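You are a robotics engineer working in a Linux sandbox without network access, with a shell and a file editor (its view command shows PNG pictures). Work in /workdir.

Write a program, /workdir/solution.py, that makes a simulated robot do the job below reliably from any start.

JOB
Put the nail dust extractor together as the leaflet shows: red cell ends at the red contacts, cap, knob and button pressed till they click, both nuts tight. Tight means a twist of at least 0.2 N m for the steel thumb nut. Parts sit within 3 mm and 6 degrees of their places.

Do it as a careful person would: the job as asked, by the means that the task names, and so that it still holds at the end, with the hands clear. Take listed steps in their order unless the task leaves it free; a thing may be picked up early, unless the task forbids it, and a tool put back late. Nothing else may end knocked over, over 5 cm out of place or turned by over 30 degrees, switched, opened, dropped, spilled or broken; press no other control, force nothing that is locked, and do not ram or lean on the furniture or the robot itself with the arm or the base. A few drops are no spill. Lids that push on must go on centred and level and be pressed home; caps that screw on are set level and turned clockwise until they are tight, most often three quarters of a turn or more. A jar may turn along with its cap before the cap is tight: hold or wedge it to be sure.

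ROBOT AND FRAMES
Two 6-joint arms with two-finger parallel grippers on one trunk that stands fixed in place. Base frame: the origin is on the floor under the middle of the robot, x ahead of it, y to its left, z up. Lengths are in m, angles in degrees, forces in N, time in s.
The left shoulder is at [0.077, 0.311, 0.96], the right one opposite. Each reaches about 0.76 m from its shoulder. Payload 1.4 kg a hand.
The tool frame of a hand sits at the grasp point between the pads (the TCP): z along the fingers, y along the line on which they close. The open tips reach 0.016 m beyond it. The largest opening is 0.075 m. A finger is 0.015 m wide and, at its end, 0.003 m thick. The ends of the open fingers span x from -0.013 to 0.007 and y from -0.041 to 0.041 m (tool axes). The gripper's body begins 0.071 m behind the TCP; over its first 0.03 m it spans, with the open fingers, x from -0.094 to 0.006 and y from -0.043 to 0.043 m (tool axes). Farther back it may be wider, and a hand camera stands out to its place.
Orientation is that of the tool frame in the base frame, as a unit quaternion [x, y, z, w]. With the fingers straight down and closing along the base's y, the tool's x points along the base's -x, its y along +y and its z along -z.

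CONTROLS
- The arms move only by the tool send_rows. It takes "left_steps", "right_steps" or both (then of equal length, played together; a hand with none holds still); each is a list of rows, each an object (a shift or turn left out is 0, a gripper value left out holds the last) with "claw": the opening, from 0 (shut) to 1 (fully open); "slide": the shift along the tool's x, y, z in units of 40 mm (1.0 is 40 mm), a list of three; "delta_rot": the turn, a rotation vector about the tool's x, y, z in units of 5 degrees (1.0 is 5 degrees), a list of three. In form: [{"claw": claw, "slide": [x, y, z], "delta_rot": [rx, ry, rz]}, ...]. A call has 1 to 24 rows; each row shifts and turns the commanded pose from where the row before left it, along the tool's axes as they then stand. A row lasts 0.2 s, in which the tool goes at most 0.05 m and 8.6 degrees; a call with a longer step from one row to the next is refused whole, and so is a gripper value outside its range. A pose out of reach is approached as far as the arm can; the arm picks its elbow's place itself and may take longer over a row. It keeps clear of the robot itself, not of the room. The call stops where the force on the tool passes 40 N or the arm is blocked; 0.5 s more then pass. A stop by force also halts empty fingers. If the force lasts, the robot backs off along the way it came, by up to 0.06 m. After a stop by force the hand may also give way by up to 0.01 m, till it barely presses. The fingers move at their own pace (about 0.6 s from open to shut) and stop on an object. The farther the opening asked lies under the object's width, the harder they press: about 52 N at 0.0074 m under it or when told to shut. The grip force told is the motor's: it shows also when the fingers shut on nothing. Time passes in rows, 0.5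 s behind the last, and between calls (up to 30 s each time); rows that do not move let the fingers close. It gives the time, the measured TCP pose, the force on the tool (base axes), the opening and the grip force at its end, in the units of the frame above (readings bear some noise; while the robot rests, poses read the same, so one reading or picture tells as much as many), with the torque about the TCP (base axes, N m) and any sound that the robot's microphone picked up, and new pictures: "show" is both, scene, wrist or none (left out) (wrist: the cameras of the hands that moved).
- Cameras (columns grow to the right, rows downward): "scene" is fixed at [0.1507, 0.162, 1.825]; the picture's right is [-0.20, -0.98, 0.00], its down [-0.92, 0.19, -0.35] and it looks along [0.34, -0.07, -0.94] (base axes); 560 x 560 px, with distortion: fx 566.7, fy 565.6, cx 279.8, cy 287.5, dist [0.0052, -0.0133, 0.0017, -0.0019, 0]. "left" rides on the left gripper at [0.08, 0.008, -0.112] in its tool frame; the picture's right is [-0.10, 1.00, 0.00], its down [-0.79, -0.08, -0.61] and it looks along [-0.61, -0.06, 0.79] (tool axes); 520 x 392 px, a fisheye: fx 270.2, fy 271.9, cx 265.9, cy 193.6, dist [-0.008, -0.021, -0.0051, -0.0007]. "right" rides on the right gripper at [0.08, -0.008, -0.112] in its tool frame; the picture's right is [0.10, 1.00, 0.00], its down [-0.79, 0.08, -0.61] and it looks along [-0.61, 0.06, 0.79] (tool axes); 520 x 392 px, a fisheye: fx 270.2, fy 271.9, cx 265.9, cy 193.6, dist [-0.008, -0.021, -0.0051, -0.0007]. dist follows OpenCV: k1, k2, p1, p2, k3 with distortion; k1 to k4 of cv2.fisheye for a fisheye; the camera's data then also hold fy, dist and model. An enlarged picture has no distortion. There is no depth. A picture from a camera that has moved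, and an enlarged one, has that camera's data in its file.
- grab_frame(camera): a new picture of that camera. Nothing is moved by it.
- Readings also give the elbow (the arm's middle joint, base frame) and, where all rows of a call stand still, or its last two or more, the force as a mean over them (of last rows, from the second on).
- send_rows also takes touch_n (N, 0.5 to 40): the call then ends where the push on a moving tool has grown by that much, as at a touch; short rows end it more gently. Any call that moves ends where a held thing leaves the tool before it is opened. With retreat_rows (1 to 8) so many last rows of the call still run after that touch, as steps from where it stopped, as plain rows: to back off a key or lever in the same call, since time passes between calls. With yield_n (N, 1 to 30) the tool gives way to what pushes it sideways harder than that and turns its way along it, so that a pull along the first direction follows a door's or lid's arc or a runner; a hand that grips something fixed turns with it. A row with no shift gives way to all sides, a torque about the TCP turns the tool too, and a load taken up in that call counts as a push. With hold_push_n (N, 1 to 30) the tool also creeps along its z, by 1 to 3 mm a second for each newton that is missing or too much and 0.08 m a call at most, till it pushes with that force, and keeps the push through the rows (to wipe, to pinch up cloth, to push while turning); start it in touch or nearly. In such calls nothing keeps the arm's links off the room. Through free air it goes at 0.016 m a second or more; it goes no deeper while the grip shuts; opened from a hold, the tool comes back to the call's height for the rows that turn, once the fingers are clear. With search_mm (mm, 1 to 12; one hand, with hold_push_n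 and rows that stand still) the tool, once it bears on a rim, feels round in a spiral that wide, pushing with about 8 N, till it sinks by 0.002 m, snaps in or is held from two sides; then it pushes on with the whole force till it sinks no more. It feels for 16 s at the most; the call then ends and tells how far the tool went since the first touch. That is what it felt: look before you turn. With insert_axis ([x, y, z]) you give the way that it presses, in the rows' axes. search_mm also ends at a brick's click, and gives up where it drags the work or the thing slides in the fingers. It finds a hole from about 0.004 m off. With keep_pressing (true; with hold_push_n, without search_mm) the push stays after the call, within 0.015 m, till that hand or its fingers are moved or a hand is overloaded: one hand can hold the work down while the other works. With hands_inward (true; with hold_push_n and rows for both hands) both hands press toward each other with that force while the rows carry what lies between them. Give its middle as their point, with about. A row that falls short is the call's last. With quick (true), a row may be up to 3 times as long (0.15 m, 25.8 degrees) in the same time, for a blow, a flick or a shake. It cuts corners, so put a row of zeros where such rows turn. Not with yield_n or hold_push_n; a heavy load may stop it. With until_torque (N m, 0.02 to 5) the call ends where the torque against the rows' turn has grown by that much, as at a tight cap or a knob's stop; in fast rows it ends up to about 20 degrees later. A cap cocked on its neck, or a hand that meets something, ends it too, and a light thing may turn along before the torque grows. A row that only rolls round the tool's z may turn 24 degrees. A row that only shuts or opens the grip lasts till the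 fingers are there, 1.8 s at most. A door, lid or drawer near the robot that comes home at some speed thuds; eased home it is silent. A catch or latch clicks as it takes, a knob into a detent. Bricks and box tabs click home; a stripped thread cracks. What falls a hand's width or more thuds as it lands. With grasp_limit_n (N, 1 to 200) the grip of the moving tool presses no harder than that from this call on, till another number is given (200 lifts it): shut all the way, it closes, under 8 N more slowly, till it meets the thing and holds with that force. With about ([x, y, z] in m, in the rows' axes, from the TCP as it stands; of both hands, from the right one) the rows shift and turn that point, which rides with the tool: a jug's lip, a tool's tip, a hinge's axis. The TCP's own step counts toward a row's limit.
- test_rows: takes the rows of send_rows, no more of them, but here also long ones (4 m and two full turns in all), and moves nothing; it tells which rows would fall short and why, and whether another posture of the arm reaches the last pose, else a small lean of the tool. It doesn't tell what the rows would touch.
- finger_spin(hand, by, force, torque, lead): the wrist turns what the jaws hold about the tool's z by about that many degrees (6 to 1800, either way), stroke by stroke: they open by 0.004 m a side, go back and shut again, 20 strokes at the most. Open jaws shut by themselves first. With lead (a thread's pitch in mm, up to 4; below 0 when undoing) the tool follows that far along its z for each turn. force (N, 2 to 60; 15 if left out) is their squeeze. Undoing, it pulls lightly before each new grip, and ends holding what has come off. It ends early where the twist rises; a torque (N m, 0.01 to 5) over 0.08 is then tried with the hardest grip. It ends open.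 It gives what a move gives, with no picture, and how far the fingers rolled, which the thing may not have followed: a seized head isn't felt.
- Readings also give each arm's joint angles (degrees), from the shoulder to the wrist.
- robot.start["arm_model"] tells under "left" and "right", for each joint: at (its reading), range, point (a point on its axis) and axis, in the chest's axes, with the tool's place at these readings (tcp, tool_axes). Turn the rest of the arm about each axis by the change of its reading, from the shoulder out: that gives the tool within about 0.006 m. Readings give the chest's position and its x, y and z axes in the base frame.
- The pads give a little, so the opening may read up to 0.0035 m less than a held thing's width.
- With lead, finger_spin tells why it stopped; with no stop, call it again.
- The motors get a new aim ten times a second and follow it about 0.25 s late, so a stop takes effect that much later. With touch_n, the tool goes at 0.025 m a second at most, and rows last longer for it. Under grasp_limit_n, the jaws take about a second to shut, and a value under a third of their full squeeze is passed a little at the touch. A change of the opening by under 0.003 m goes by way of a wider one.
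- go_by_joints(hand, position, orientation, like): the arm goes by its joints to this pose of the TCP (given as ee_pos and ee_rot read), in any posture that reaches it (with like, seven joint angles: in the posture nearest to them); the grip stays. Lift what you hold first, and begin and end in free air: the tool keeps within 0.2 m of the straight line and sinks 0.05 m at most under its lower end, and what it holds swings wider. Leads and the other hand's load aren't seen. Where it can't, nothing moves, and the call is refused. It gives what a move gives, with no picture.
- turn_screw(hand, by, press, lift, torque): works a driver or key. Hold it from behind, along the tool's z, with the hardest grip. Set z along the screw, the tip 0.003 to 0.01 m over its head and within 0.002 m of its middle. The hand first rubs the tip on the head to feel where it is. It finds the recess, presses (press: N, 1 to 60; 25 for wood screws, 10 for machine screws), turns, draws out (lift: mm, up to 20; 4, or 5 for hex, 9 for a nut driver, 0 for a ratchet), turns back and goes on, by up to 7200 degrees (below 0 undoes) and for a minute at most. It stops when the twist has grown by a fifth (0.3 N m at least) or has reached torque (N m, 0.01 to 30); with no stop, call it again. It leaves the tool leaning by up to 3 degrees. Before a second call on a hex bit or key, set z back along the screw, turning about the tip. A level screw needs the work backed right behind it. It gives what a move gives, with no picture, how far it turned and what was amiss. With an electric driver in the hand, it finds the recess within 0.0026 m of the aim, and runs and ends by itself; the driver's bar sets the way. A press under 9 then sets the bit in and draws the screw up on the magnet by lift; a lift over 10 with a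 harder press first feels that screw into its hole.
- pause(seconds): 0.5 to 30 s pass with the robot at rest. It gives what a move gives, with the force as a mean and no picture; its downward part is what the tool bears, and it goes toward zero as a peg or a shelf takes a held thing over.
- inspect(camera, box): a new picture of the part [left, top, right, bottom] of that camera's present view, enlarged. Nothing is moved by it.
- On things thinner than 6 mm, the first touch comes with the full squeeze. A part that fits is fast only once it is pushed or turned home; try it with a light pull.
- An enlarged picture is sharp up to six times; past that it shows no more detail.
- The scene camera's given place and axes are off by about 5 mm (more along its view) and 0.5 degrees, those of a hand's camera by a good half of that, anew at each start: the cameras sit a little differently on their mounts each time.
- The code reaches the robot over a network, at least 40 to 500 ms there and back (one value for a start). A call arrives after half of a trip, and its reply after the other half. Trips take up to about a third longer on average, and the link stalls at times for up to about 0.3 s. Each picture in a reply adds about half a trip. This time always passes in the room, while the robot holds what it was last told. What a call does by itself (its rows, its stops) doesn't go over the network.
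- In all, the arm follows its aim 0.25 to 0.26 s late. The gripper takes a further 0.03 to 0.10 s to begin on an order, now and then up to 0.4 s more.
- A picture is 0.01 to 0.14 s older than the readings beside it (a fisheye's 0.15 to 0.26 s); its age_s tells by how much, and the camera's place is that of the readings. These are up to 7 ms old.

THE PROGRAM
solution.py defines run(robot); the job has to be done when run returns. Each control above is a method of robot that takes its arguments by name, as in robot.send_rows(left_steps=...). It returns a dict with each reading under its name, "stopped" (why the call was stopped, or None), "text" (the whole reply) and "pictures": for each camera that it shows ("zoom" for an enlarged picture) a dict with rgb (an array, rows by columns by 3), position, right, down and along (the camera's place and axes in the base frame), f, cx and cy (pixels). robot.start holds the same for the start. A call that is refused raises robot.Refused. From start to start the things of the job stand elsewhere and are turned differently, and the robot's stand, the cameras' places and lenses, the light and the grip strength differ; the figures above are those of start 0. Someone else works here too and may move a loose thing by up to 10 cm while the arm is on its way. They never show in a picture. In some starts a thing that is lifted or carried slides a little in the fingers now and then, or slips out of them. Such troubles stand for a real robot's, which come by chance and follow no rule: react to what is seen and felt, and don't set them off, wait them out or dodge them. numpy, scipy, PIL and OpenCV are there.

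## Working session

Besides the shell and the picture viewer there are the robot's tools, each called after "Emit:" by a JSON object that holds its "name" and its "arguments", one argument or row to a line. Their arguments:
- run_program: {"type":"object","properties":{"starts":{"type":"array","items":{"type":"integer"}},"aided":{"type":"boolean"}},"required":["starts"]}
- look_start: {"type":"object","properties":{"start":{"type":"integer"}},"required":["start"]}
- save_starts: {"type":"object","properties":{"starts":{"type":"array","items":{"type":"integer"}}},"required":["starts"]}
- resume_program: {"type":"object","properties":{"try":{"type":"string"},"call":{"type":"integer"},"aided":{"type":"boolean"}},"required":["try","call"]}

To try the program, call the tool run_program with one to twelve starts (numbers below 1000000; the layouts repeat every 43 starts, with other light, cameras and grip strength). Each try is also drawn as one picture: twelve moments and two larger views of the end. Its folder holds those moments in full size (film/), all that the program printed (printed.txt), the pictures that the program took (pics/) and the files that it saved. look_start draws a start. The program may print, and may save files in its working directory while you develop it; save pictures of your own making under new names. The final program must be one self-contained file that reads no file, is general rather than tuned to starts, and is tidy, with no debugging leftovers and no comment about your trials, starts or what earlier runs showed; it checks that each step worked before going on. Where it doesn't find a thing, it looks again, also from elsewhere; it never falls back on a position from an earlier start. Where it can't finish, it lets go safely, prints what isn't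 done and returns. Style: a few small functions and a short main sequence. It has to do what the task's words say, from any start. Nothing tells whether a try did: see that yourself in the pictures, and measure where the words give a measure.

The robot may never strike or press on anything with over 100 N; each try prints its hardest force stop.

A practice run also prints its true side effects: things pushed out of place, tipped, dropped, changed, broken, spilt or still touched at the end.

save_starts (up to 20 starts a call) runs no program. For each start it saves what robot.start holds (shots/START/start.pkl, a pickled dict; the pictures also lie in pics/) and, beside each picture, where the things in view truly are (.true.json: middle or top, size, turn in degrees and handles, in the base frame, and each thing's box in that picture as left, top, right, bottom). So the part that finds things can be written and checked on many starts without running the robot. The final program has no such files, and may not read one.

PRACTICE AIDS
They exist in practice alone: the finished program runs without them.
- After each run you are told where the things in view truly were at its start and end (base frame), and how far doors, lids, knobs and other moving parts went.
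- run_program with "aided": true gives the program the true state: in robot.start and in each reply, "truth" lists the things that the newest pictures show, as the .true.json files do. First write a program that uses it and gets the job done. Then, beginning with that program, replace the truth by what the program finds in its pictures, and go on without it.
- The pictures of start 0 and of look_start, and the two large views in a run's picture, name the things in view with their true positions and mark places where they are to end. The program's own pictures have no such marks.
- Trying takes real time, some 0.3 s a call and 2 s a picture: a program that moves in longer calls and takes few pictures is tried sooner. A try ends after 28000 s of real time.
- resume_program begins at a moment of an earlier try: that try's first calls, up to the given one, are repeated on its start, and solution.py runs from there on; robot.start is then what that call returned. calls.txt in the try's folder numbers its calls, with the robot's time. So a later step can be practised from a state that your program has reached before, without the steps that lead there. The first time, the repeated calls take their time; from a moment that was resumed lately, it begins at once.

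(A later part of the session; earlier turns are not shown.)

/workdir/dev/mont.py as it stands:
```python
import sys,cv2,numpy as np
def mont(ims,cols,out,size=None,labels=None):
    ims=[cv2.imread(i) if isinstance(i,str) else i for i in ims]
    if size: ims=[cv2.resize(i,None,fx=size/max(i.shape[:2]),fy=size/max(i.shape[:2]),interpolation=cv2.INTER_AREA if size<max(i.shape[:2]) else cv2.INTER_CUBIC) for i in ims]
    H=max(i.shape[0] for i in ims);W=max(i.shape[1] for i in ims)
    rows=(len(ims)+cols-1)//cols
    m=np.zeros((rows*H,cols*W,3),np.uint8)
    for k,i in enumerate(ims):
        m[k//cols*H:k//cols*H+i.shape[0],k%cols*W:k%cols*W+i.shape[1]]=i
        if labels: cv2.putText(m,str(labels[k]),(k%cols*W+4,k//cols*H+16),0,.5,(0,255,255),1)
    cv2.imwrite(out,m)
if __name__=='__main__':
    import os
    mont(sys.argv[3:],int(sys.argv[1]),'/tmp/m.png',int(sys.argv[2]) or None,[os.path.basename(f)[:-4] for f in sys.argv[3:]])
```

View /tmp/m.png

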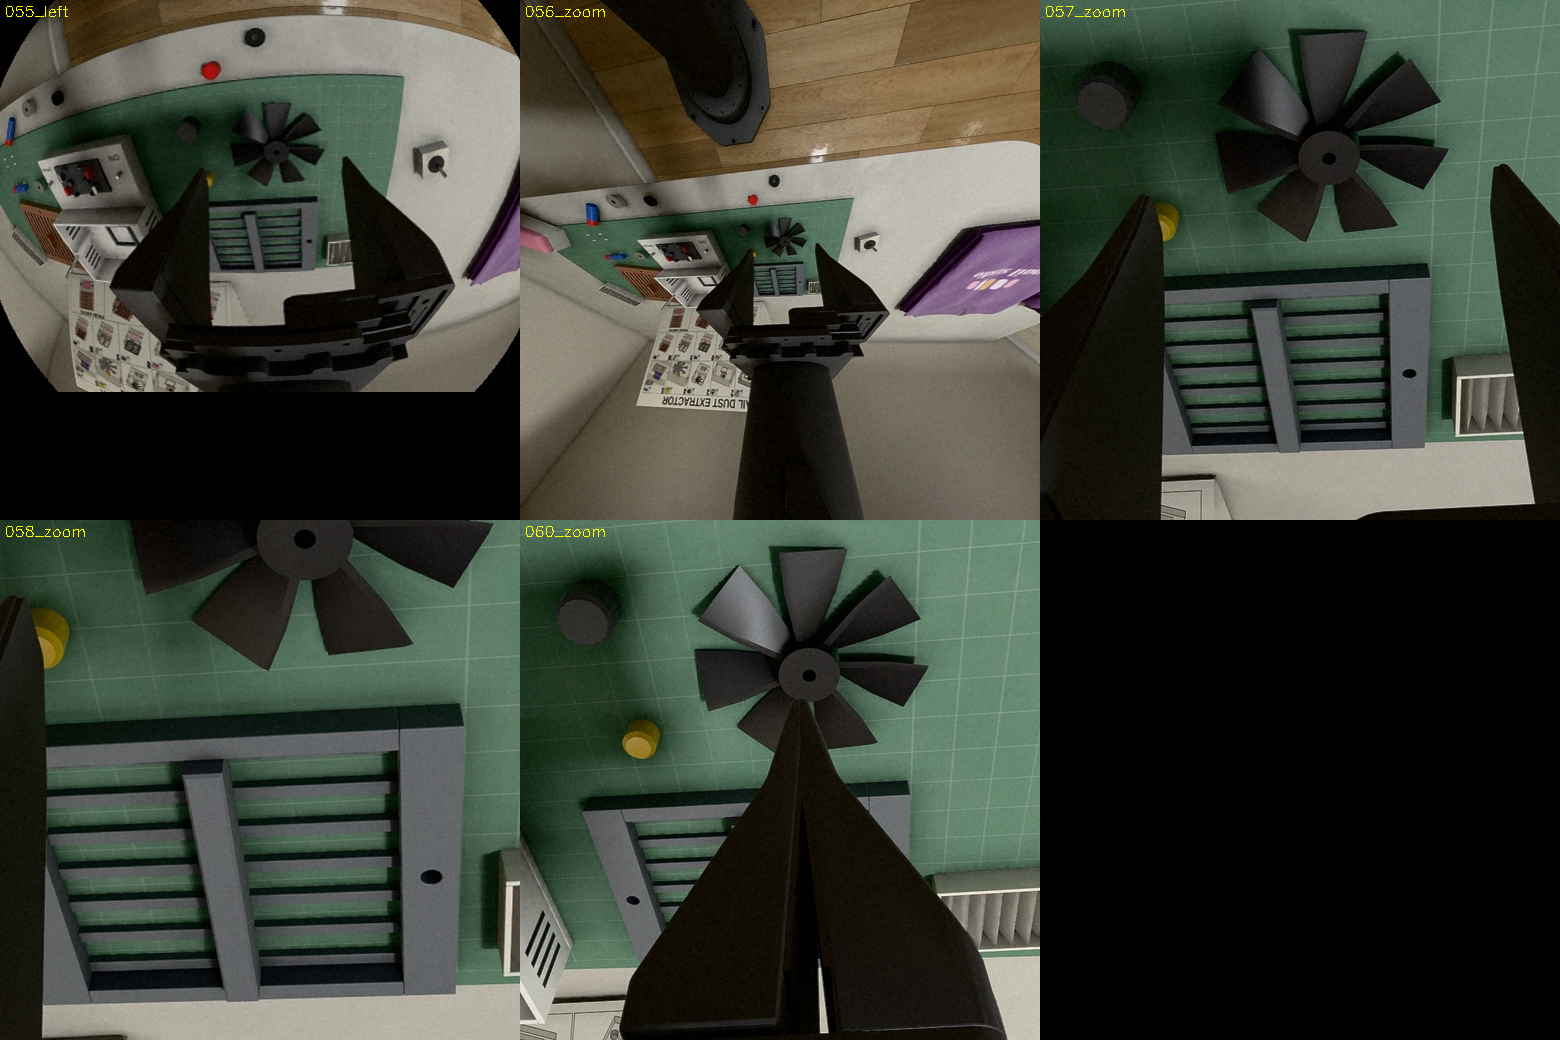

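```bash
cd /workdir; cat > dev/kin0.py <<'EOF'
import pickle,numpy as np
from scipy.spatial.transform import Rotation as Rot
np.set_printoptions(precision=4,suppress=True,linewidth=200)
def chain(m,q):
    T=np.eye(4); pts=[];axs=[]
    for j in range(7):
        a=np.array(m['axis'][j]);p=np.array(m['point'][j])
        if not a.any(): continue
        a/=np.linalg.norm(a)
        pts.append(T[:3,:3]@p+T[:3,3]);axs.append(T[:3,:3]@a)
        R=Rot.from_rotvec(a*np.radians(q[j]-m['at'][j])).as_matrix()
        S=np.eye(4);S[:3,:3]=R;S[:3,3]=p-R@p
        T=T@S
    return np.array(pts),np.array(axs),T[:3,:3]@m['tcp']+T[:3,3],T[:3,:3]@np.array(m['tool_axes']).T
for s in (0,1,5):
    st=pickle.load(open(f'shots/{s}/start.pkl','rb'))
    for h in ('left','right'):
        P,A,t,R=chain(st['arm_model'][h],[0,0,0,90,90,90,0])
        print(s,h,P.ravel(),t,'\n   ',A.ravel().round(3),'\n   ',R.ravel())
st=pickle.load(open(f'shots/0/start.pkl','rb'))
for q,p in (([13.5, 39.2, 0.0, 63.6, 74.2, 89.6, 11.4],[0.455, 0.195, 0.9266]),([3.5, 32.5, 0.0, 81.1, 66.6, 89.7, 3.9],[0.425, 0.2738, 0.8996])):
    print(chain(st['arm_model']['left'],q)[2]+[0,0,.96]-p)
EOF
python3 dev/kin0.py; cat runs/003_start0/calls.txt | head -5 | cut -c1-200; head -1 runs/003_start0/printed.txt
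```

```text
0 left [ 0.06    0.3    -0.0409  0.08    0.3     0.      0.08    0.2999  0.2639  0.325   0.3     0.324   0.3645  0.3     0.2499  0.325   0.3     0.2147] [0.281  0.3    0.0837] 
    [ 0.  0. -1. -0.  1.  0. -0.  1. -0. -0.  1.  0.  1.  0. -0.  0. -0.  1.] 
    [-1.      0.     -0.0002 -0.      1.      0.0001  0.0001  0.0001 -1.    ]
0 right [ 0.06   -0.3    -0.0409  0.08   -0.3    -0.      0.08   -0.3     0.264   0.325  -0.2999  0.324   0.3645 -0.3     0.25    0.325  -0.3     0.2147] [ 0.281  -0.3     0.0837] 
    [ 0.  0.  1.  0.  1.  0.  0.  1.  0.  0.  1.  0. -1. -0.  0. -0. -0. -1.] 
    [-1.      0.     -0.      0.      1.     -0.      0.0001 -0.0001 -1.    ]
1 left [ 0.06    0.3    -0.0409  0.08    0.2999  0.      0.08    0.3     0.264   0.325   0.3     0.324   0.3645  0.3     0.25    0.325   0.3     0.2147] [0.281  0.3    0.0837] 
    [ 0.  0. -1.  0.  1.  0.  0.  1.  0.  0.  1.  0.  1.  0. -0.  0. -0.  1.] 
    [-1.      0.0001 -0.0001  0.0001  1.      0.0001  0.0002  0.     -1.    ]
1 right [ 0.06   -0.3    -0.0409  0.08   -0.3     0.      0.08   -0.3     0.264   0.325  -0.3     0.3239  0.3645 -0.3     0.25    0.3251 -0.3     0.2147] [ 0.281  -0.3     0.0837] 
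    [ 0.  0.  1.  0.  1.  0.  0.  1. -0.  0.  1. -0. -1.  0.  0. -0. -0. -1.] 
    [-1.     -0.     -0.     -0.      1.     -0.0001  0.0001 -0.     -1.    ]
5 left [ 0.06    0.3    -0.0409  0.08    0.3    -0.      0.08    0.3     0.264   0.325   0.2999  0.324   0.3644  0.3     0.25    0.325   0.3     0.2147] [0.281  0.3    0.0838] 
    [ 0.  0. -1. -0.  1.  0. -0.  1.  0. -0.  1.  0.  1.  0. -0.  0. -0.  1.] 
    [-1.     -0.0001 -0.     -0.0001  1.      0.0001 -0.      0.     -1.0001]
5 right [ 0.06   -0.3    -0.0409  0.08   -0.2999  0.      0.08   -0.3     0.264   0.325  -0.3     0.324   0.3645 -0.3     0.25    0.325  -0.3     0.2147] [ 0.281  -0.3     0.0837] 
    [ 0.  0.  1.  0.  1.  0.  0.  1. -0.  0.  1.  0. -1.  0.  0. -0. -0. -1.] 
    [-1.     -0.0001 -0.     -0.      1.     -0.      0.     -0.0001 -1.    ]
[0.     0.0001 0.    ]
[-0.0002  0.0001 -0.0002]
1 0.9 s send_rows
2 1.8 s send_rows
3 4.0 s send_rows
4 5.6 s pause
5 6.4 s send_rows
/workdir/runs/003_start0 2
```

```bash
cd /workdir; cat > dev/k.py <<'EOF'
import numpy as np
import cv2
from scipy.spatial.transform import Rotation

def rot(x=0.0, y=0.0, z=0.0):
    return cv2.Rodrigues(np.array([x, y, z], float))[0]

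def frame(p=(0, 0, 0), R=None):
    T = np.eye(4)
    T[:3, 3] = p
    if R is not None:
        T[:3, :3] = R
    return T

def rotvec(R):
    return Rotation.from_matrix(R).as_rotvec()

inv = np.linalg.inv
DEG = np.pi / 180
DOWN = np.diag([-1.0, 1.0, -1.0])
BASE = {"left": np.array([0.06, 0.3, 0.96]), "right": np.array([0.06, -0.3, 0.96])}
UPPER, FORE, BEND = 0.264, np.hypot(0.245, 0.06), np.arctan2(0.06, 0.245)
WRIST = np.array([0.044, 0, 0.1663])
LOW = np.array([-140, -80, 16, -86, -80, -116]) * DEG
HIGH = np.array([140, 112, 170, 86, 80, 116]) * DEG

def forward(side, q):
    turn = rot(z=q[0])
    a, b, c = q[1], q[1] + q[2] - BEND, q[1] + q[2] + q[3]
    reach = 0.02 + UPPER * np.sin(a) + FORE * np.sin(b) + 0.074 * np.sin(c)
    height = UPPER * np.cos(a) + FORE * np.cos(b) + 0.074 * np.cos(c)
    R = turn @ rot(y=c - np.pi) @ rot(x=q[4]) @ rot(z=q[5]) @ DOWN
    return frame(BASE[side] + turn @ [reach, 0, height] + R @ WRIST, R)

def inverse(side, T):
    w = T[:3, 3] - T[:3, :3] @ WRIST - BASE[side]
    yaw = np.arctan2(w[1], w[0])
    M = rot(z=-yaw) @ T[:3, :3] @ DOWN
    pitch, lean, roll = np.arctan2(M[0, 2], M[2, 2]), -np.arcsin(M[1, 2]), np.arctan2(M[1, 0], M[1, 1])
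    r, h = np.hypot(w[0], w[1]) - 0.02 + 0.074 * np.sin(pitch), w[2] + 0.074 * np.cos(pitch)
    e = np.arccos(np.clip((r * r + h * h - UPPER ** 2 - FORE ** 2) / (2 * UPPER * FORE), -1, 1))
    a = np.arctan2(r, h) - np.arctan2(FORE * np.sin(e), UPPER + FORE * np.cos(e))
    return np.array([yaw, a, e + BEND, pitch + np.pi - a - e - BEND, lean, roll])

def read_pose(r, side):
    return frame(r[side + "_ee_pos"], Rotation.from_quat(r[side + "_ee_rot"]).as_matrix())

def read_q(r, side):
    j = np.array(r[side + "_joint angles"]) * DEG
    s = 1 if side == "left" else -1
    return np.array([-s * j[0], j[1], j[3], j[4], s * (j[5] - np.pi / 2), s * j[6]])

def hand_pose(p, yaw=0.0, tilt=0.0):
    return frame(p, rot(z=yaw) @ rot(y=-tilt) @ DOWN)

def row(A, B):
    D = inv(A) @ B
    return {"slide": (D[:3, 3] / 0.04).tolist(), "delta_rot": (rotvec(D[:3, :3]) / (5 * DEG)).tolist()}

def line(A, B, step=0.04, turn=7 * DEG):
    v = rotvec(A[:3, :3].T @ B[:3, :3])
    n = int(max(np.linalg.norm(B[:3, 3] - A[:3, 3]) / step, np.linalg.norm(v) / turn)) + 1
    return [frame(A[:3, 3] + (B[:3, 3] - A[:3, 3]) * t, A[:3, :3] @ rot(*(v * t))) for t in np.arange(1, n + 1) / n]
EOF
cat > dev/x1.py <<'EOF'
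import sys,time,pickle; sys.path.insert(0,'/workdir/dev')
from k import *
np.set_printoptions(precision=2,suppress=True,linewidth=200)
class Arm:
    def __init__(s,robot,side):
        s.robot,s.side=robot,side; s.r=robot.start; s.cmd=read_pose(s.r,side)
    def play(s,poses,**kw):
        for i in range(0,len(poses),24):
            rows=[]
            for P in poses[i:i+24]:
                rows.append(row(s.cmd,P)); s.cmd=P
            s.r=s.robot.send_rows(**{s.side+'_steps':rows},**kw)
            if s.r['stopped']: print('STOP',s.r['stopped'])
        return s.r
    def go(s,T,hold=0,**kw): return s.play(line(s.cmd,T)+[T]*hold,**kw)
    def joints(s,T):
        s.r=s.robot.go_by_joints(hand=s.side,position=T[:3,3].tolist(),orientation=Rotation.from_matrix(T[:3,:3]).as_quat().tolist()); s.cmd=T
    def lag(s): return (inverse(s.side,s.cmd)-inverse(s.side,read_pose(s.r,s.side)))/DEG
EOF
cat > solution.py <<'EOF'
import sys; sys.path.insert(0,'/workdir/dev')
from x1 import *
import datetime
def run(robot):
    print('begin',datetime.datetime.now())
    log=[]
    for side,sg in (('left',1),('right',-1)):
        a=Arm(robot,side)
        print('ik check',(inverse(side,a.cmd)-read_q(a.r,side))/DEG)
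        for p,yaw,tilt in (((.3,.3*sg,.93),0,0),((.55,.3*sg,.92),.3,.35)):
            T=hand_pose(p,yaw,tilt); a.go(T); print(side,'go',a.lag(),inverse(side,T)/DEG)
            q=inverse(side,T)
            for d in (3,-3):
                a.go(forward(side,q+d*DEG*np.array([1,1,-1,1,1,1]))); print(d,a.lag(),a.r[side+'_contact_force'],a.r[side+'_moment'])
                a.r=robot.pause(seconds=.5); print('  p',a.lag())
            a.play([forward(side,q+d*DEG*np.array([1,1,-1,1,1,1])) for d in np.linspace(-3,3,7)]); print('slow',a.lag())
            a.play([forward(side,q+d*DEG*np.array([.3,.6,-.6,1,1,1])) for d in (-2.5,2.2,-1.9,1.6,-1.3,1,-.7,.4,0)]); print('dither',a.lag())
        a.go(hand_pose((.25,.45*sg,.97)))
    print('end',datetime.datetime.now())
EOF
```

```text
(no output)
```

Emit:
{"name": "run_program", "arguments": {
  "starts": [0,1,2,3]
}}

```text
start 0: the program crashed; ended at 8 s after 7 calls; force stops 0; side effects: none; picture: runs/004_start0/film.png
truly, at the start (base frame, m): extractor housing middle [0.563, 0.02, 0.798], turned -90.0 degrees; fan motor middle [0.507, 0.464, 0.763], turned 16.0 degrees; fan wheel middle [0.481, 0.273, 0.755], turned -85.0 degrees; battery cell middle [0.5, -0.195, 0.753], turned -90.0 degrees; battery cell middle [0.392, -0.144, 0.75], turned -42.0 degrees; wrist rest middle [0.409, -0.317, 0.767], turned 50.0 degrees; filter frame middle [0.626, 0.233, 0.756], turned -90.0 degrees; pleated filter middle [0.651, 0.393, 0.754], turned -178.0 degrees; pleated filter middle [0.668, -0.342, 0.754], turned -66.0 degrees; copper grille middle [0.625, -0.178, 0.758], turned -13.0 degrees; rubber washer middle [0.367, 0.261, 0.744], turned -148.0 degrees; rubber washer middle [0.378, 0.003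, 0.744], turned -142.0 degrees; yellow fan cap middle [0.518, 0.188, 0.752], turned 90.0 degrees; speed knob middle [0.451, 0.182, 0.754], turned -73.0 degrees; power button middle [0.394, 0.216, 0.747], turned 108.0 degrees; steel thumb nut middle [0.5, -0.115, 0.752], turned 90.0 degrees
truly, at the end (base frame, m): extractor housing middle [0.563, 0.02, 0.798], turned -90.0 degrees; fan motor middle [0.507, 0.464, 0.763], turned 16.0 degrees; fan wheel middle [0.481, 0.273, 0.755], turned -85.0 degrees; battery cell middle [0.5, -0.195, 0.753], turned -90.0 degrees; battery cell middle [0.392, -0.144, 0.75], turned -42.0 degrees; wrist rest middle [0.409, -0.317, 0.767], turned 50.0 degrees; filter frame middle [0.626, 0.233, 0.756], turned -90.0 degrees; pleated filter middle [0.651, 0.393, 0.754], turned -178.0 degrees; pleated filter middle [0.668, -0.342, 0.754], turned -66.0 degrees; copper grille middle [0.625, -0.178, 0.758], turned -13.0 degrees; rubber washer middle [0.367, 0.261, 0.744], turned -148.0 degrees; rubber washer middle [0.378, 0.003, 0.744], turned -142.0 degrees; yellow fan cap middle [0.518, 0.188, 0.752], turned 90.0 degrees; speed knob middle [0.451, 0.182, 0.754], turned -73.0 degrees; power button middle [0.394, 0.216, 0.747], turned 108.0 degrees; steel thumb nut middle [0.5, -0.115, 0.752], turned 90.0 degrees
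begin 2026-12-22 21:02:01.794084
ik check [-0.01  0.03  0.02  0.08  0.12  0.14]
left go [-0.26  0.73  0.76 -1.72  0.22  2.32] [  0.     3.78 112.14  64.08  -0.     0.  ]
3 [ 0.4   1.17 -1.37  1.5   1.26  1.45] [-6.8, -0.4, -3.0] [-0.08, -0.12, -0.07]
  p [ 0.41  1.1  -1.32  1.29  0.93  1.08]
-3 [-0.45 -0.94  0.51 -1.29 -1.29 -1.1 ] [6.3, 0.9, 1.8] [0.08, 0.1, 0.09]
  p [-0.51 -0.99  0.53 -0.81 -0.94 -0.82]
slow [ 0.47  1.05 -1.18  1.3   1.04  1.14]
Traceback (most recent call last):
  File "solution.py", line 17, in run
    a.play([forward(side,q+d*DEG*np.array([.3,.6,-.6,1,1,1])) for d in (-2.5,2.2,-1.9,1.6,-1.3,1,-.7,.4,0)]); print('dither',a.lag())
    ~~~~~~^^^^^^^^^^^^^^^^^^^^^^^^^^^^^^^^^^^^^^^^^^^^^^^^^^^^^^^^^^^^^^^^^^^^^^^^^^^^^^^^^^^^^^^^^^^^^^^^^^
  File "/workdir/dev/x1.py", line 12, in play
    s.r=s.robot.send_rows(**{s.side+'_steps':rows},**kw)
        ~~~~~~~~~~~~~~~~~^^^^^^^^^^^^^^^^^^^^^^^^^^^^^^^
Refused: row 1 steps farther than a row can; nothing moved

start 1: the program crashed; ended at 8 s after 7 calls; force stops 0; side effects: none; picture: runs/004_start1/film.png
truly, at the start (base frame, m): extractor housing middle [0.473, -0.018, 0.798], turned -89.0 degrees; fan motor middle [0.341, 0.217, 0.769], turned -79.0 degrees; fan wheel middle [0.372, 0.311, 0.755], turned -89.0 degrees; battery cell middle [0.396, -0.28, 0.753], turned 94.0 degrees; battery cell middle [0.309, -0.199, 0.751], turned -175.0 degrees; wrist rest middle [0.354, -0.432, 0.765], turned 77.0 degrees; filter frame middle [0.532, 0.196, 0.756], turned -89.0 degrees; pleated filter middle [0.601, 0.37, 0.754], turned 82.0 degrees; pleated filter middle [0.644, -0.394, 0.752], turned -85.0 degrees; copper grille middle [0.539, -0.23, 0.758], turned -89.0 degrees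; rubber washer middle [0.546, 0.308, 0.75], turned 22.0 degrees; rubber washer middle [0.448, 0.335, 0.75], turned -68.0 degrees; yellow fan cap middle [0.423, 0.169, 0.752], turned 179.0 degrees; speed knob middle [0.38, 0.148, 0.754], turned 91.0 degrees; power button middle [0.252, 0.202, 0.747], turned -13.0 degrees; steel thumb nut middle [0.436, -0.139, 0.752], turned 34.0 degrees
truly, at the end (base frame, m): extractor housing middle [0.473, -0.018, 0.798], turned -89.0 degrees; fan motor middle [0.341, 0.217, 0.769], turned -79.0 degrees; fan wheel middle [0.372, 0.311, 0.755], turned -89.0 degrees; battery cell middle [0.396, -0.28, 0.753], turned 94.0 degrees; battery cell middle [0.309, -0.199, 0.751], turned -175.0 degrees; wrist rest middle [0.354, -0.432, 0.765], turned 77.0 degrees; filter frame middle [0.532, 0.196, 0.756], turned -89.0 degrees; pleated filter middle [0.601, 0.37, 0.754], turned 82.0 degrees; pleated filter middle [0.644, -0.394, 0.752], turned -85.0 degrees; copper grille middle [0.539, -0.23, 0.758], turned -89.0 degrees; rubber washer middle [0.546, 0.308, 0.75], turned 22.0 degrees; rubber washer middle [0.448, 0.335, 0.75], turned -68.0 degrees; yellow fan cap middle [0.423, 0.169, 0.752], turned 179.0 degrees; speed knob middle [0.38, 0.148, 0.754], turned 91.0 degrees; power button middle [0.252, 0.202, 0.747], turned -13.0 degrees; steel thumb nut middle [0.436, -0.139, 0.752], turned 34.0 degrees
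begin 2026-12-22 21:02:04.538970
ik check [ 0.01 -0.06 -0.01 -0.07 -0.02  0.04]
left go [ 0.23 -0.97  0.36 -1.02 -1.46 -2.08] [  0.     3.78 112.14  64.08  -0.     0.  ]
3 [ 0.44  1.21 -1.44  1.29  1.16  0.95] [-6.5, -0.6, -3.3] [-0.13, -0.13, -0.07]
  p [ 0.42  0.99 -1.34  0.95  1.05  0.73]
-3 [-0.36 -1.02  0.86 -1.46 -1.63 -1.07] [6.8, -0.1, 1.7] [0.15, 0.1, 0.05]
  p [-0.35 -1.02  0.86 -1.01 -1.28 -0.4 ]
slow [ 0.59  1.1  -1.3   1.14  1.16  0.79]
Traceback (most recent call last):
  File "solution.py", line 17, in run
    a.play([forward(side,q+d*DEG*np.array([.3,.6,-.6,1,1,1])) for d in (-2.5,2.2,-1.9,1.6,-1.3,1,-.7,.4,0)]); print('dither',a.lag())
    ~~~~~~^^^^^^^^^^^^^^^^^^^^^^^^^^^^^^^^^^^^^^^^^^^^^^^^^^^^^^^^^^^^^^^^^^^^^^^^^^^^^^^^^^^^^^^^^^^^^^^^^^
  File "/workdir/dev/x1.py", line 12, in play
    s.r=s.robot.send_rows(**{s.side+'_steps':rows},**kw)
        ~~~~~~~~~~~~~~~~~^^^^^^^^^^^^^^^^^^^^^^^^^^^^^^^
Refused: row 1 steps farther than a row can; nothing moved

start 2: the program crashed; ended at 8 s after 7 calls; force stops 0; side effects: none; picture: runs/004_start2/film.png
truly, at the start (base frame, m): extractor housing middle [0.413, 0.07, 0.798], turned -90.0 degrees; fan motor middle [0.239, 0.134, 0.767], turned -63.0 degrees; fan wheel middle [0.347, 0.457, 0.755], turned -84.0 degrees; battery cell middle [0.35, -0.145, 0.753], turned -90.0 degrees; battery cell middle [0.203, -0.153, 0.747], turned -116.0 degrees; wrist rest middle [0.312, -0.28, 0.767], turned 96.0 degrees; filter frame middle [0.476, 0.283, 0.756], turned -90.0 degrees; pleated filter middle [0.539, 0.466, 0.753], turned -55.0 degrees; pleated filter middle [0.458, -0.367, 0.751], turned -142.0 degrees; copper grille middle [0.476, -0.143, 0.758], turned -90.0 degrees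; rubber washer middle [0.324, 0.365, 0.75], turned 10.0 degrees; rubber washer middle [0.296, -0.1, 0.75], turned -171.0 degrees; yellow fan cap middle [0.385, 0.188, 0.752], turned -1.0 degrees; speed knob middle [0.368, 0.284, 0.754], turned 1.0 degrees; power button middle [0.269, 0.271, 0.753], turned -143.0 degrees; steel thumb nut middle [0.357, -0.056, 0.752], turned 41.0 degrees
truly, at the end (base frame, m): extractor housing middle [0.413, 0.07, 0.798], turned -90.0 degrees; fan motor middle [0.239, 0.134, 0.767], turned -63.0 degrees; fan wheel middle [0.347, 0.457, 0.755], turned -84.0 degrees; battery cell middle [0.35, -0.145, 0.753], turned -90.0 degrees; battery cell middle [0.203, -0.153, 0.747], turned -116.0 degrees; wrist rest middle [0.312, -0.28, 0.767], turned 96.0 degrees; filter frame middle [0.476, 0.283, 0.756], turned -90.0 degrees; pleated filter middle [0.539, 0.466, 0.753], turned -55.0 degrees; pleated filter middle [0.458, -0.367, 0.751], turned -142.0 degrees; copper grille middle [0.476, -0.143, 0.758], turned -90.0 degrees; rubber washer middle [0.324, 0.365, 0.75], turned 10.0 degrees; rubber washer middle [0.296, -0.1, 0.75], turned -171.0 degrees; yellow fan cap middle [0.385, 0.188, 0.752], turned -1.0 degrees; speed knob middle [0.368, 0.284, 0.754], turned 1.0 degrees; power button middle [0.269, 0.271, 0.753], turned -143.0 degrees; steel thumb nut middle [0.357, -0.056, 0.752], turned 41.0 degrees
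begin 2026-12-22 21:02:04.183144
ik check [-0.08 -0.   -0.09  0.05 -0.02  0.06]
left go [ 0.32 -1.66  1.02 -1.67 -0.87 -2.06] [  0.     3.78 112.14  64.08  -0.     0.  ]
3 [ 0.26  0.7  -0.64  0.9   1.04  1.11] [-7.0, -0.9, -2.7] [-0.11, -0.13, -0.12]
  p [ 0.28  0.67 -0.57  0.62  0.92  0.97]
-3 [-0.39 -1.08  1.18 -1.83 -1.06 -1.16] [6.6, 0.1, 1.9] [0.09, 0.08, 0.1]
  p [-0.44 -1.05  1.08 -1.3  -0.71 -0.67]
slow [ 0.39  0.98 -1.31  1.17  0.92  1.33]
Traceback (most recent call last):
  File "solution.py", line 17, in run
    a.play([forward(side,q+d*DEG*np.array([.3,.6,-.6,1,1,1])) for d in (-2.5,2.2,-1.9,1.6,-1.3,1,-.7,.4,0)]); print('dither',a.lag())
    ~~~~~~^^^^^^^^^^^^^^^^^^^^^^^^^^^^^^^^^^^^^^^^^^^^^^^^^^^^^^^^^^^^^^^^^^^^^^^^^^^^^^^^^^^^^^^^^^^^^^^^^^
  File "/workdir/dev/x1.py", line 12, in play
    s.r=s.robot.send_rows(**{s.side+'_steps':rows},**kw)
        ~~~~~~~~~~~~~~~~~^^^^^^^^^^^^^^^^^^^^^^^^^^^^^^^
Refused: row 1 steps farther than a row can; nothing moved

start 3: the program crashed; ended at 11 s after 7 calls; force stops 0; side effects: none; picture: runs/004_start3/film.png
truly, at the start (base frame, m): extractor housing middle [0.53, -0.058, 0.798], turned -90.0 degrees; fan motor middle [0.607, 0.462, 0.763], turned 122.0 degrees; fan wheel middle [0.37, 0.339, 0.754], turned 152.0 degrees; battery cell middle [0.515, -0.256, 0.753], turned 91.0 degrees; battery cell middle [0.307, -0.318, 0.747], turned -72.0 degrees; wrist rest middle [0.421, -0.478, 0.765], turned 26.0 degrees; filter frame middle [0.593, 0.155, 0.756], turned -90.0 degrees; pleated filter middle [0.596, 0.298, 0.754], turned -90.0 degrees; pleated filter middle [0.627, -0.485, 0.752], turned -171.0 degrees; copper grille middle [0.593, -0.271, 0.758], turned -90.0 degrees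; rubber washer middle [0.401, -0.178, 0.75], turned -92.0 degrees; rubber washer middle [0.434, -0.24, 0.75], turned 58.0 degrees; yellow fan cap middle [0.455, 0.149, 0.752], turned -13.0 degrees; speed knob middle [0.44, 0.11, 0.754], turned 90.0 degrees; power button middle [0.345, 0.194, 0.747], turned -171.0 degrees; steel thumb nut middle [0.467, -0.193, 0.752], turned 90.0 degrees
truly, at the end (base frame, m): extractor housing middle [0.53, -0.058, 0.798], turned -90.0 degrees; fan motor middle [0.607, 0.462, 0.763], turned 122.0 degrees; fan wheel middle [0.37, 0.339, 0.754], turned 152.0 degrees; battery cell middle [0.515, -0.256, 0.753], turned 91.0 degrees; battery cell middle [0.307, -0.318, 0.747], turned -72.0 degrees; wrist rest middle [0.421, -0.478, 0.765], turned 26.0 degrees; filter frame middle [0.593, 0.155, 0.756], turned -90.0 degrees; pleated filter middle [0.596, 0.298, 0.754], turned -90.0 degrees; pleated filter middle [0.627, -0.485, 0.752], turned -171.0 degrees; copper grille middle [0.593, -0.271, 0.758], turned -90.0 degrees; rubber washer middle [0.401, -0.178, 0.75], turned -92.0 degrees; rubber washer middle [0.434, -0.24, 0.75], turned 58.0 degrees; yellow fan cap middle [0.455, 0.149, 0.752], turned -13.0 degrees; speed knob middle [0.44, 0.11, 0.754], turned 90.0 degrees; power button middle [0.345, 0.194, 0.747], turned -171.0 degrees; steel thumb nut middle [0.467, -0.193, 0.752], turned 90.0 degrees
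begin 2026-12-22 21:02:05.408809
ik check [ 0.    0.08 -0.18  0.1  -0.06 -0.01]
left go [-0.36 -0.83  1.26 -2.25 -0.5   2.18] [  0.     3.78 112.14  64.08  -0.     0.  ]
3 [ 0.43  0.72 -1.11  1.45  1.15  1.3 ] [-7.8, -2.3, -3.5] [-0.11, -0.18, -0.1]
  p [ 0.33  0.7  -0.94  1.3   0.93  0.7 ]
-3 [-0.41 -1.37  1.32 -2.02 -1.4  -1.13] [7.9, 0.5, 3.0] [0.13, 0.17, 0.07]
  p [-0.36 -1.41  1.29 -1.62 -1.17 -0.84]
slow [ 0.6   1.06 -1.34  1.68  0.93  0.78]
Traceback (most recent call last):
  File "solution.py", line 17, in run
    a.play([forward(side,q+d*DEG*np.array([.3,.6,-.6,1,1,1])) for d in (-2.5,2.2,-1.9,1.6,-1.3,1,-.7,.4,0)]); print('dither',a.lag())
    ~~~~~~^^^^^^^^^^^^^^^^^^^^^^^^^^^^^^^^^^^^^^^^^^^^^^^^^^^^^^^^^^^^^^^^^^^^^^^^^^^^^^^^^^^^^^^^^^^^^^^^^^
  File "/workdir/dev/x1.py", line 12, in play
    s.r=s.robot.send_rows(**{s.side+'_steps':rows},**kw)
        ~~~~~~~~~~~~~~~~~^^^^^^^^^^^^^^^^^^^^^^^^^^^^^^^
Refused: row 1 steps farther than a row can; nothing moved
```

```bash
cd /workdir; ls runs; grep -H "begin\|end" runs/00[4-9]*/printed.txt; cat runs/004*/printed.txt; grep -h "^3\|^-3\|dith" runs/00[5-7]*/printed.txt | cut -c1-50
```

```text
002_start0
003_start0
004_start0
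004_start1
004_start2
004_start3
runs/004_start0/printed.txt:begin 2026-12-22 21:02:01.794084
runs/004_start0/printed.txt:    s.r=s.robot.send_rows(**{s.side+'_steps':rows},**kw)
runs/004_start1/printed.txt:begin 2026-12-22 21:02:04.538970
runs/004_start1/printed.txt:    s.r=s.robot.send_rows(**{s.side+'_steps':rows},**kw)
runs/004_start2/printed.txt:begin 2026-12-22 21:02:04.183144
runs/004_start2/printed.txt:    s.r=s.robot.send_rows(**{s.side+'_steps':rows},**kw)
runs/004_start3/printed.txt:begin 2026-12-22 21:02:05.408809
runs/004_start3/printed.txt:    s.r=s.robot.send_rows(**{s.side+'_steps':rows},**kw)
begin 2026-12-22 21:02:01.794084
ik check [-0.01  0.03  0.02  0.08  0.12  0.14]
left go [-0.26  0.73  0.76 -1.72  0.22  2.32] [  0.     3.78 112.14  64.08  -0.     0.  ]
3 [ 0.4   1.17 -1.37  1.5   1.26  1.45] [-6.8, -0.4, -3.0] [-0.08, -0.12, -0.07]
  p [ 0.41  1.1  -1.32  1.29  0.93  1.08]
-3 [-0.45 -0.94  0.51 -1.29 -1.29 -1.1 ] [6.3, 0.9, 1.8] [0.08, 0.1, 0.09]
  p [-0.51 -0.99  0.53 -0.81 -0.94 -0.82]
slow [ 0.47  1.05 -1.18  1.3   1.04  1.14]
Traceback (most recent call last):
  File "solution.py", line 17, in run
    a.play([forward(side,q+d*DEG*np.array([.3,.6,-.6,1,1,1])) for d in (-2.5,2.2,-1.9,1.6,-1.3,1,-.7,.4,0)]); print('dither',a.lag())
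    ~~~~~~^^^^^^^^^^^^^^^^^^^^^^^^^^^^^^^^^^^^^^^^^^^^^^^^^^^^^^^^^^^^^^^^^^^^^^^^^^^^^^^^^^^^^^^^^^^^^^^^^^
  File "/workdir/dev/x1.py", line 12, in play
    s.r=s.robot.send_rows(**{s.side+'_steps':rows},**kw)
        ~~~~~~~~~~~~~~~~~^^^^^^^^^^^^^^^^^^^^^^^^^^^^^^^
Refused: row 1 steps farther than a row can; nothing moved
begin 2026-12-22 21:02:04.538970
ik check [ 0.01 -0.06 -0.01 -0.07 -0.02  0.04]
left go [ 0.23 -0.97  0.36 -1.02 -1.46 -2.08] [  0.     3.78 112.14  64.08  -0.     0.  ]
3 [ 0.44  1.21 -1.44  1.29  1.16  0.95] [-6.5, -0.6, -3.3] [-0.13, -0.13, -0.07]
  p [ 0.42  0.99 -1.34  0.95  1.05  0.73]
-3 [-0.36 -1.02  0.86 -1.46 -1.63 -1.07] [6.8, -0.1, 1.7] [0.15, 0.1, 0.05]
  p [-0.35 -1.02  0.86 -1.01 -1.28 -0.4 ]
slow [ 0.59  1.1  -1.3   1.14  1.16  0.79]
Traceback (most recent call last):
  File "solution.py", line 17, in run
    a.play([forward(side,q+d*DEG*np.array([.3,.6,-.6,1,1,1])) for d in (-2.5,2.2,-1.9,1.6,-1.3,1,-.7,.4,0)]); print('dither',a.lag())
    ~~~~~~^^^^^^^^^^^^^^^^^^^^^^^^^^^^^^^^^^^^^^^^^^^^^^^^^^^^^^^^^^^^^^^^^^^^^^^^^^^^^^^^^^^^^^^^^^^^^^^^^^
  File "/workdir/dev/x1.py", line 12, in play
    s.r=s.robot.send_rows(**{s.side+'_steps':rows},**kw)
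        ~~~~~~~~~~~~~~~~~^^^^^^^^^^^^^^^^^^^^^^^^^^^^^^^
Refused: row 1 steps farther than a row can; nothing moved
begin 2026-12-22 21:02:04.183144
ik check [-0.08 -0.   -0.09  0.05 -0.02  0.06]
left go [ 0.32 -1.66  1.02 -1.67 -0.87 -2.06] [  0.     3.78 112.14  64.08  -0.     0.  ]
3 [ 0.26  0.7  -0.64  0.9   1.04  1.11] [-7.0, -0.9, -2.7] [-0.11, -0.13, -0.12]
  p [ 0.28  0.67 -0.57  0.62  0.92  0.97]
-3 [-0.39 -1.08  1.18 -1.83 -1.06 -1.16] [6.6, 0.1, 1.9] [0.09, 0.08, 0.1]
  p [-0.44 -1.05  1.08 -1.3  -0.71 -0.67]
slow [ 0.39  0.98 -1.31  1.17  0.92  1.33]
Traceback (most recent call last):
  File "solution.py", line 17, in run
    a.play([forward(side,q+d*DEG*np.array([.3,.6,-.6,1,1,1])) for d in (-2.5,2.2,-1.9,1.6,-1.3,1,-.7,.4,0)]); print('dither',a.lag())
    ~~~~~~^^^^^^^^^^^^^^^^^^^^^^^^^^^^^^^^^^^^^^^^^^^^^^^^^^^^^^^^^^^^^^^^^^^^^^^^^^^^^^^^^^^^^^^^^^^^^^^^^^
  File "/workdir/dev/x1.py", line 12, in play
    s.r=s.robot.send_rows(**{s.side+'_steps':rows},**kw)
        ~~~~~~~~~~~~~~~~~^^^^^^^^^^^^^^^^^^^^^^^^^^^^^^^
Refused: row 1 steps farther than a row can; nothing moved
begin 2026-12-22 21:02:05.408809
ik check [ 0.    0.08 -0.18  0.1  -0.06 -0.01]
left go [-0.36 -0.83  1.26 -2.25 -0.5   2.18] [  0.     3.78 112.14  64.08  -0.     0.  ]
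3 [ 0.43  0.72 -1.11  1.45  1.15  1.3 ] [-7.8, -2.3, -3.5] [-0.11, -0.18, -0.1]
  p [ 0.33  0.7  -0.94  1.3   0.93  0.7 ]
-3 [-0.41 -1.37  1.32 -2.02 -1.4  -1.13] [7.9, 0.5, 3.0] [0.13, 0.17, 0.07]
  p [-0.36 -1.41  1.29 -1.62 -1.17 -0.84]
slow [ 0.6   1.06 -1.34  1.68  0.93  0.78]
Traceback (most recent call last):
  File "solution.py", line 17, in run
    a.play([forward(side,q+d*DEG*np.array([.3,.6,-.6,1,1,1])) for d in (-2.5,2.2,-1.9,1.6,-1.3,1,-.7,.4,0)]); print('dither',a.lag())
    ~~~~~~^^^^^^^^^^^^^^^^^^^^^^^^^^^^^^^^^^^^^^^^^^^^^^^^^^^^^^^^^^^^^^^^^^^^^^^^^^^^^^^^^^^^^^^^^^^^^^^^^^
  File "/workdir/dev/x1.py", line 12, in play
    s.r=s.robot.send_rows(**{s.side+'_steps':rows},**kw)
        ~~~~~~~~~~~~~~~~~^^^^^^^^^^^^^^^^^^^^^^^^^^^^^^^
Refused: row 1 steps farther than a row can; nothing movedgrep: runs/00[5-7]*/printed.txt: No such file or directory
```

```bash
cd /workdir
cat >> dev/x1.py <<'EOF'
def reach_ok(side,T,m=0):
    q=inverse(side,T)
    return np.all(q>LOW+m) and np.all(q<HIGH-m) and np.linalg.norm(forward(side,q)[:3,3]-T[:3,3])<1e-4
CAM={'left':frame((.08,.008,-.112),np.array([[-.1,1,0],[-.79,-.08,-.61],[-.61,-.06,.79]]).T)}
def cam_of(pic): return frame(pic['position'],np.array([pic['right'],pic['down'],pic['along']]).T)
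def fish(pic,d):
    d=np.atleast_2d(d); r=np.hypot(d[:,0],d[:,1])+1e-9; t=np.arctan2(r,d[:,2]); k=pic['dist']
    t=t*(1+k[0]*t**2+k[1]*t**4+k[2]*t**6+k[3]*t**8)
    return np.c_[pic['cx']+pic['f']*t*d[:,0]/r,pic['cy']+pic['fy']*t*d[:,1]/r]
def zoom_at(robot,a,P,radius):
    pic=robot.start['pictures'][a.side]
    mount=inv(read_pose(robot.start,a.side))@cam_of(pic)
    C=read_pose(a.r,a.side)@mount
    d=(inv(C)@np.r_[P,1])[:3]
    u=fish(pic,d)[0]; h=max(43,pic['f']*np.arctan(radius/np.linalg.norm(d)))
    box=[max(0,u[0]-h),max(0,u[1]-h),min(520,u[0]+h),min(392,u[1]+h)]
    return robot.inspect(camera=a.side,box=[int(b) for b in box])['pictures']['zoom']
EOF
cat > solution.py <<'EOF'
import sys; sys.path.insert(0,'/workdir/dev')
from x1 import *
def run(robot):
    sys.stdout=open('log.txt','w',buffering=1)
    T=robot.start['truth']; out=[]
    H=[t for t in T if 'hous' in t['name']][0]; hc=np.array(H['centre']); s=1 if H['yaw']<0 else -1
    arms={s_:Arm(robot,s_) for s_ in ('left','right')}
    for side,sg in (('left',1),('right',-1)): arms[side].go(hand_pose((.22,.47*sg,.97),.6*sg))
    def snap(a,tag,P,rad):
        try: out.append(dict(tag=tag,side=a.side,r={k:v for k,v in a.r.items() if k not in('pictures','truth')},pic=zoom_at(robot,a,P,rad),P=P))
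        except robot.Refused as e: print(tag,e)
    def visit(a,P,yaw,tilt,back,up):
        for extra in (0,.15,.3,.45):
            G=hand_pose(P+[-back*np.cos(yaw),-back*np.sin(yaw),up],yaw,tilt+extra)
            if reach_ok(a.side,G,.02):
                U=G.copy(); U[2,3]=max(G[2,3],.9); V=a.cmd.copy(); V[2,3]=max(V[2,3],.9)
                a.play(line(a.cmd,V)+line(V,U)+line(U,G)+[G]*3); return True
        print('unreachable',P,yaw,tilt)
    for side,sg in (('left',1),('right',-1)):
        a=arms[side]
        for yaw,tilt,back,up in ((0,0,.03,.12),(-.9*sg,0,.03,.10),(-1.5*sg,.3,.06,.09),(.6*sg,.2,.05,.11),(-.4*sg,.5,.1,.09),(0,0,-.03,.11)):
            if visit(a,hc,yaw,tilt,back,up):
                snap(a,'housing',hc,.15)
                snap(a,'plate',hc+[-.07*s,0,-.02],.06)
                snap(a,'seat',hc+[.045*s,0,-.04],.05)
                snap(a,'stud',hc+[.045*s,.073*sg,.02],.05)
        for t in T:
            P=np.array(t['centre'])
            if t is H or (P[1]-hc[1])*sg<0: continue
            az=np.arctan2(P[1]-.3*sg,P[0]-.06); big=max(t['size'])
            for yaw,tilt,back,up in ((az,0,.03+big*.2,.06+big*.3),(az-.7*sg,.4,.04+big*.3,.05+big*.2)):
                if visit(a,P,yaw,tilt,back,up): snap(a,t['name'],P,big*.6+.012)
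        V=a.cmd.copy();V[2,3]=.93;a.go(V);a.go(hand_pose((.22,.47*sg,.97),.6*sg))
    pickle.dump(dict(shots=out,start=robot.start),open('data.pkl','wb'))
EOF
```

```text
(no output)
```

Emit:
{"name": "run_program", "arguments": {
  "starts": [16,17],
  "aided": true
}}

```text
start 16: the program ran to its end; ended at 191 s after 126 calls; force stops 0; side effects: none; picture: runs/005_start16/film.png
truly, at the start (base frame, m): extractor housing middle [0.413, -0.03, 0.798], turned -90.0 degrees; fan motor middle [0.386, 0.406, 0.763], turned -175.0 degrees; fan wheel middle [0.274, 0.326, 0.755], turned 58.0 degrees; battery cell middle [0.35, -0.245, 0.753], turned -90.0 degrees; battery cell middle [0.239, -0.275, 0.75], turned -29.0 degrees; wrist rest middle [0.289, -0.414, 0.765], turned 165.0 degrees; filter frame middle [0.476, 0.183, 0.756], turned -90.0 degrees; pleated filter middle [0.478, 0.418, 0.751], turned -152.0 degrees; pleated filter middle [0.456, -0.406, 0.754], turned -87.0 degrees; copper grille middle [0.458, -0.218, 0.758], turned -84.0 degrees; rubber washer middle [0.248, -0.003, 0.747], turned -137.0 degrees; rubber washer middle [0.282, 0.142, 0.75], turned 173.0 degrees; yellow fan cap middle [0.43, 0.077, 0.752], turned 90.0 degrees; speed knob middle [0.366, 0.192, 0.754], turned -32.0 degrees; power button middle [0.25, 0.185, 0.75], turned 105.0 degrees; steel thumb nut middle [0.35, -0.165, 0.752], turned 90.0 degrees
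truly, at the end (base frame, m): extractor housing middle [0.413, -0.03, 0.798], turned -90.0 degrees; fan motor middle [0.386, 0.406, 0.763], turned -175.0 degrees; fan wheel middle [0.274, 0.326, 0.755], turned 58.0 degrees; battery cell middle [0.35, -0.245, 0.753], turned -90.0 degrees; battery cell middle [0.239, -0.275, 0.75], turned -29.0 degrees; wrist rest middle [0.289, -0.414, 0.765], turned 165.0 degrees; filter frame middle [0.476, 0.183, 0.756], turned -90.0 degrees; pleated filter middle [0.478, 0.418, 0.751], turned -152.0 degrees; pleated filter middle [0.456, -0.406, 0.754], turned -87.0 degrees; copper grille middle [0.458, -0.218, 0.758], turned -84.0 degrees; rubber washer middle [0.248, -0.003, 0.747], turned -137.0 degrees; rubber washer middle [0.282, 0.142, 0.75], turned 173.0 degrees; yellow fan cap middle [0.43, 0.077, 0.752], turned 90.0 degrees; speed knob middle [0.366, 0.192, 0.754], turned -32.0 degrees; power button middle [0.25, 0.185, 0.75], turned 105.0 degrees; steel thumb nut middle [0.35, -0.165, 0.752], turned 90.0 degrees

start 17: the program ran to its end; ended at 114 s after 111 calls; force stops 0; side effects: none; picture: runs/005_start17/film.png
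truly, at the start (base frame, m): extractor housing middle [0.525, 0.026, 0.798], turned 85.0 degrees; fan motor middle [0.418, 0.245, 0.769], turned -90.0 degrees; fan wheel middle [0.413, 0.424, 0.751], turned 166.0 degrees; battery cell middle [0.461, -0.199, 0.753], turned 138.0 degrees; battery cell middle [0.361, -0.181, 0.753], turned -152.0 degrees; wrist rest middle [0.555, -0.327, 0.767], turned 1.0 degrees; filter frame middle [0.576, 0.233, 0.756], turned -90.0 degrees; pleated filter middle [0.556, 0.395, 0.754], turned -108.0 degrees; pleated filter middle [0.675, -0.359, 0.753], turned -145.0 degrees; copper grille middle [0.576, -0.193, 0.758], turned -90.0 degrees; rubber washer middle [0.32, 0.29, 0.744], turned 171.0 degrees; rubber washer middle [0.359, 0.326, 0.75], turned -91.0 degrees; yellow fan cap middle [0.457, 0.182, 0.752], turned 94.0 degrees; speed knob middle [0.423, 0.188, 0.754], turned 90.0 degrees; power button middle [0.365, 0.081, 0.753], turned 38.0 degrees; steel thumb nut middle [0.45, -0.115, 0.752], turned 90.0 degrees
truly, at the end (base frame, m): extractor housing middle [0.525, 0.026, 0.798], turned 85.0 degrees; fan motor middle [0.418, 0.245, 0.769], turned -90.0 degrees; fan wheel middle [0.413, 0.424, 0.751], turned 166.0 degrees; battery cell middle [0.461, -0.199, 0.753], turned 138.0 degrees; battery cell middle [0.361, -0.181, 0.753], turned -152.0 degrees; wrist rest middle [0.555, -0.327, 0.767], turned 1.0 degrees; filter frame middle [0.576, 0.233, 0.756], turned -90.0 degrees; pleated filter middle [0.556, 0.395, 0.754], turned -108.0 degrees; pleated filter middle [0.675, -0.359, 0.753], turned -145.0 degrees; copper grille middle [0.576, -0.193, 0.758], turned -90.0 degrees; rubber washer middle [0.32,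 0.29, 0.744], turned 171.0 degrees; rubber washer middle [0.359, 0.326, 0.75], turned -91.0 degrees; yellow fan cap middle [0.457, 0.182, 0.752], turned 94.0 degrees; speed knob middle [0.423, 0.188, 0.754], turned 90.0 degrees; power button middle [0.365, 0.081, 0.753], turned 38.0 degrees; steel thumb nut middle [0.45, -0.115, 0.752], turned 90.0 degrees
```

```bash
cd /workdir; ls runs; cat runs/005*/log.txt; python3 -c "
import pickle,sys
sys.path.insert(0,'dev')
from mont import *
d=pickle.load(open('runs/005_start16/data.pkl','rb'))['shots']
print([(i,s['tag']) for i,s in enumerate(d)])
I=[i for i,s in enumerate(d) if s['tag'] in('housing','plate','seat','stud')][:12]
mont([d[i]['pic']['rgb'][:,:,::-1] for i in I],4,'/tmp/m.png',None,I)
"
```

```text
002_start0
003_start0
004_start0
004_start1
004_start2
004_start3
005_start16
005_start17
unreachable [0.53 0.03 0.8 ] 0 0
rubber washer -44 is not a number from 0 to 392
rubber washer -42 is not a number from 0 to 392
rubber washer -20 is not a number from 0 to 392
rubber washer -17 is not a number from 0 to 392
unreachable [0.53 0.03 0.8 ] -0.6 0.2
unreachable [0.53 0.03 0.8 ] 0 0
[(0, 'housing'), (1, 'plate'), (2, 'seat'), (3, 'stud'), (4, 'housing'), (5, 'plate'), (6, 'seat'), (7, 'stud'), (8, 'housing'), (9, 'plate'), (10, 'seat'), (11, 'stud'), (12, 'housing'), (13, 'plate'), (14, 'seat'), (15, 'stud'), (16, 'housing'), (17, 'plate'), (18, 'seat'), (19, 'stud'), (20, 'housing'), (21, 'plate'), (22, 'seat'), (23, 'stud'), (24, 'fan motor'), (25, 'fan motor'), (26, 'fan wheel'), (27, 'fan wheel'), (28, 'filter frame'), (29, 'filter frame'), (30, 'pleated filter'), (31, 'pleated filter'), (32, 'rubber washer'), (33, 'rubber washer'), (34, 'rubber washer'), (35, 'rubber washer'), (36, 'yellow fan cap'), (37, 'yellow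 fan cap'), (38, 'speed knob'), (39, 'speed knob'), (40, 'power button'), (41, 'power button'), (42, 'housing'), (43, 'plate'), (44, 'seat'), (45, 'stud'), (46, 'housing'), (47, 'plate'), (48, 'seat'), (49, 'stud'), (50, 'housing'), (51, 'plate'), (52, 'seat'), (53, 'stud'), (54, 'housing'), (55, 'plate'), (56, 'seat'), (57, 'stud'), (58, 'housing'), (59, 'plate'), (60, 'seat'), (61, 'stud'), (62, 'housing'), (63, 'plate'), (64, 'seat'), (65, 'stud'), (66, 'battery cell'), (67, 'battery cell'), (68, 'battery cell'), (69, 'battery cell'), (70, 'wrist rest'), (71, 'wrist rest'), (72, 'pleated filter'), (73, 'pleated filter'), (74, 'copper grille'), (75, 'copper grille'), (76, 'steel thumb nut'), (77, 'steel thumb nut')]
```

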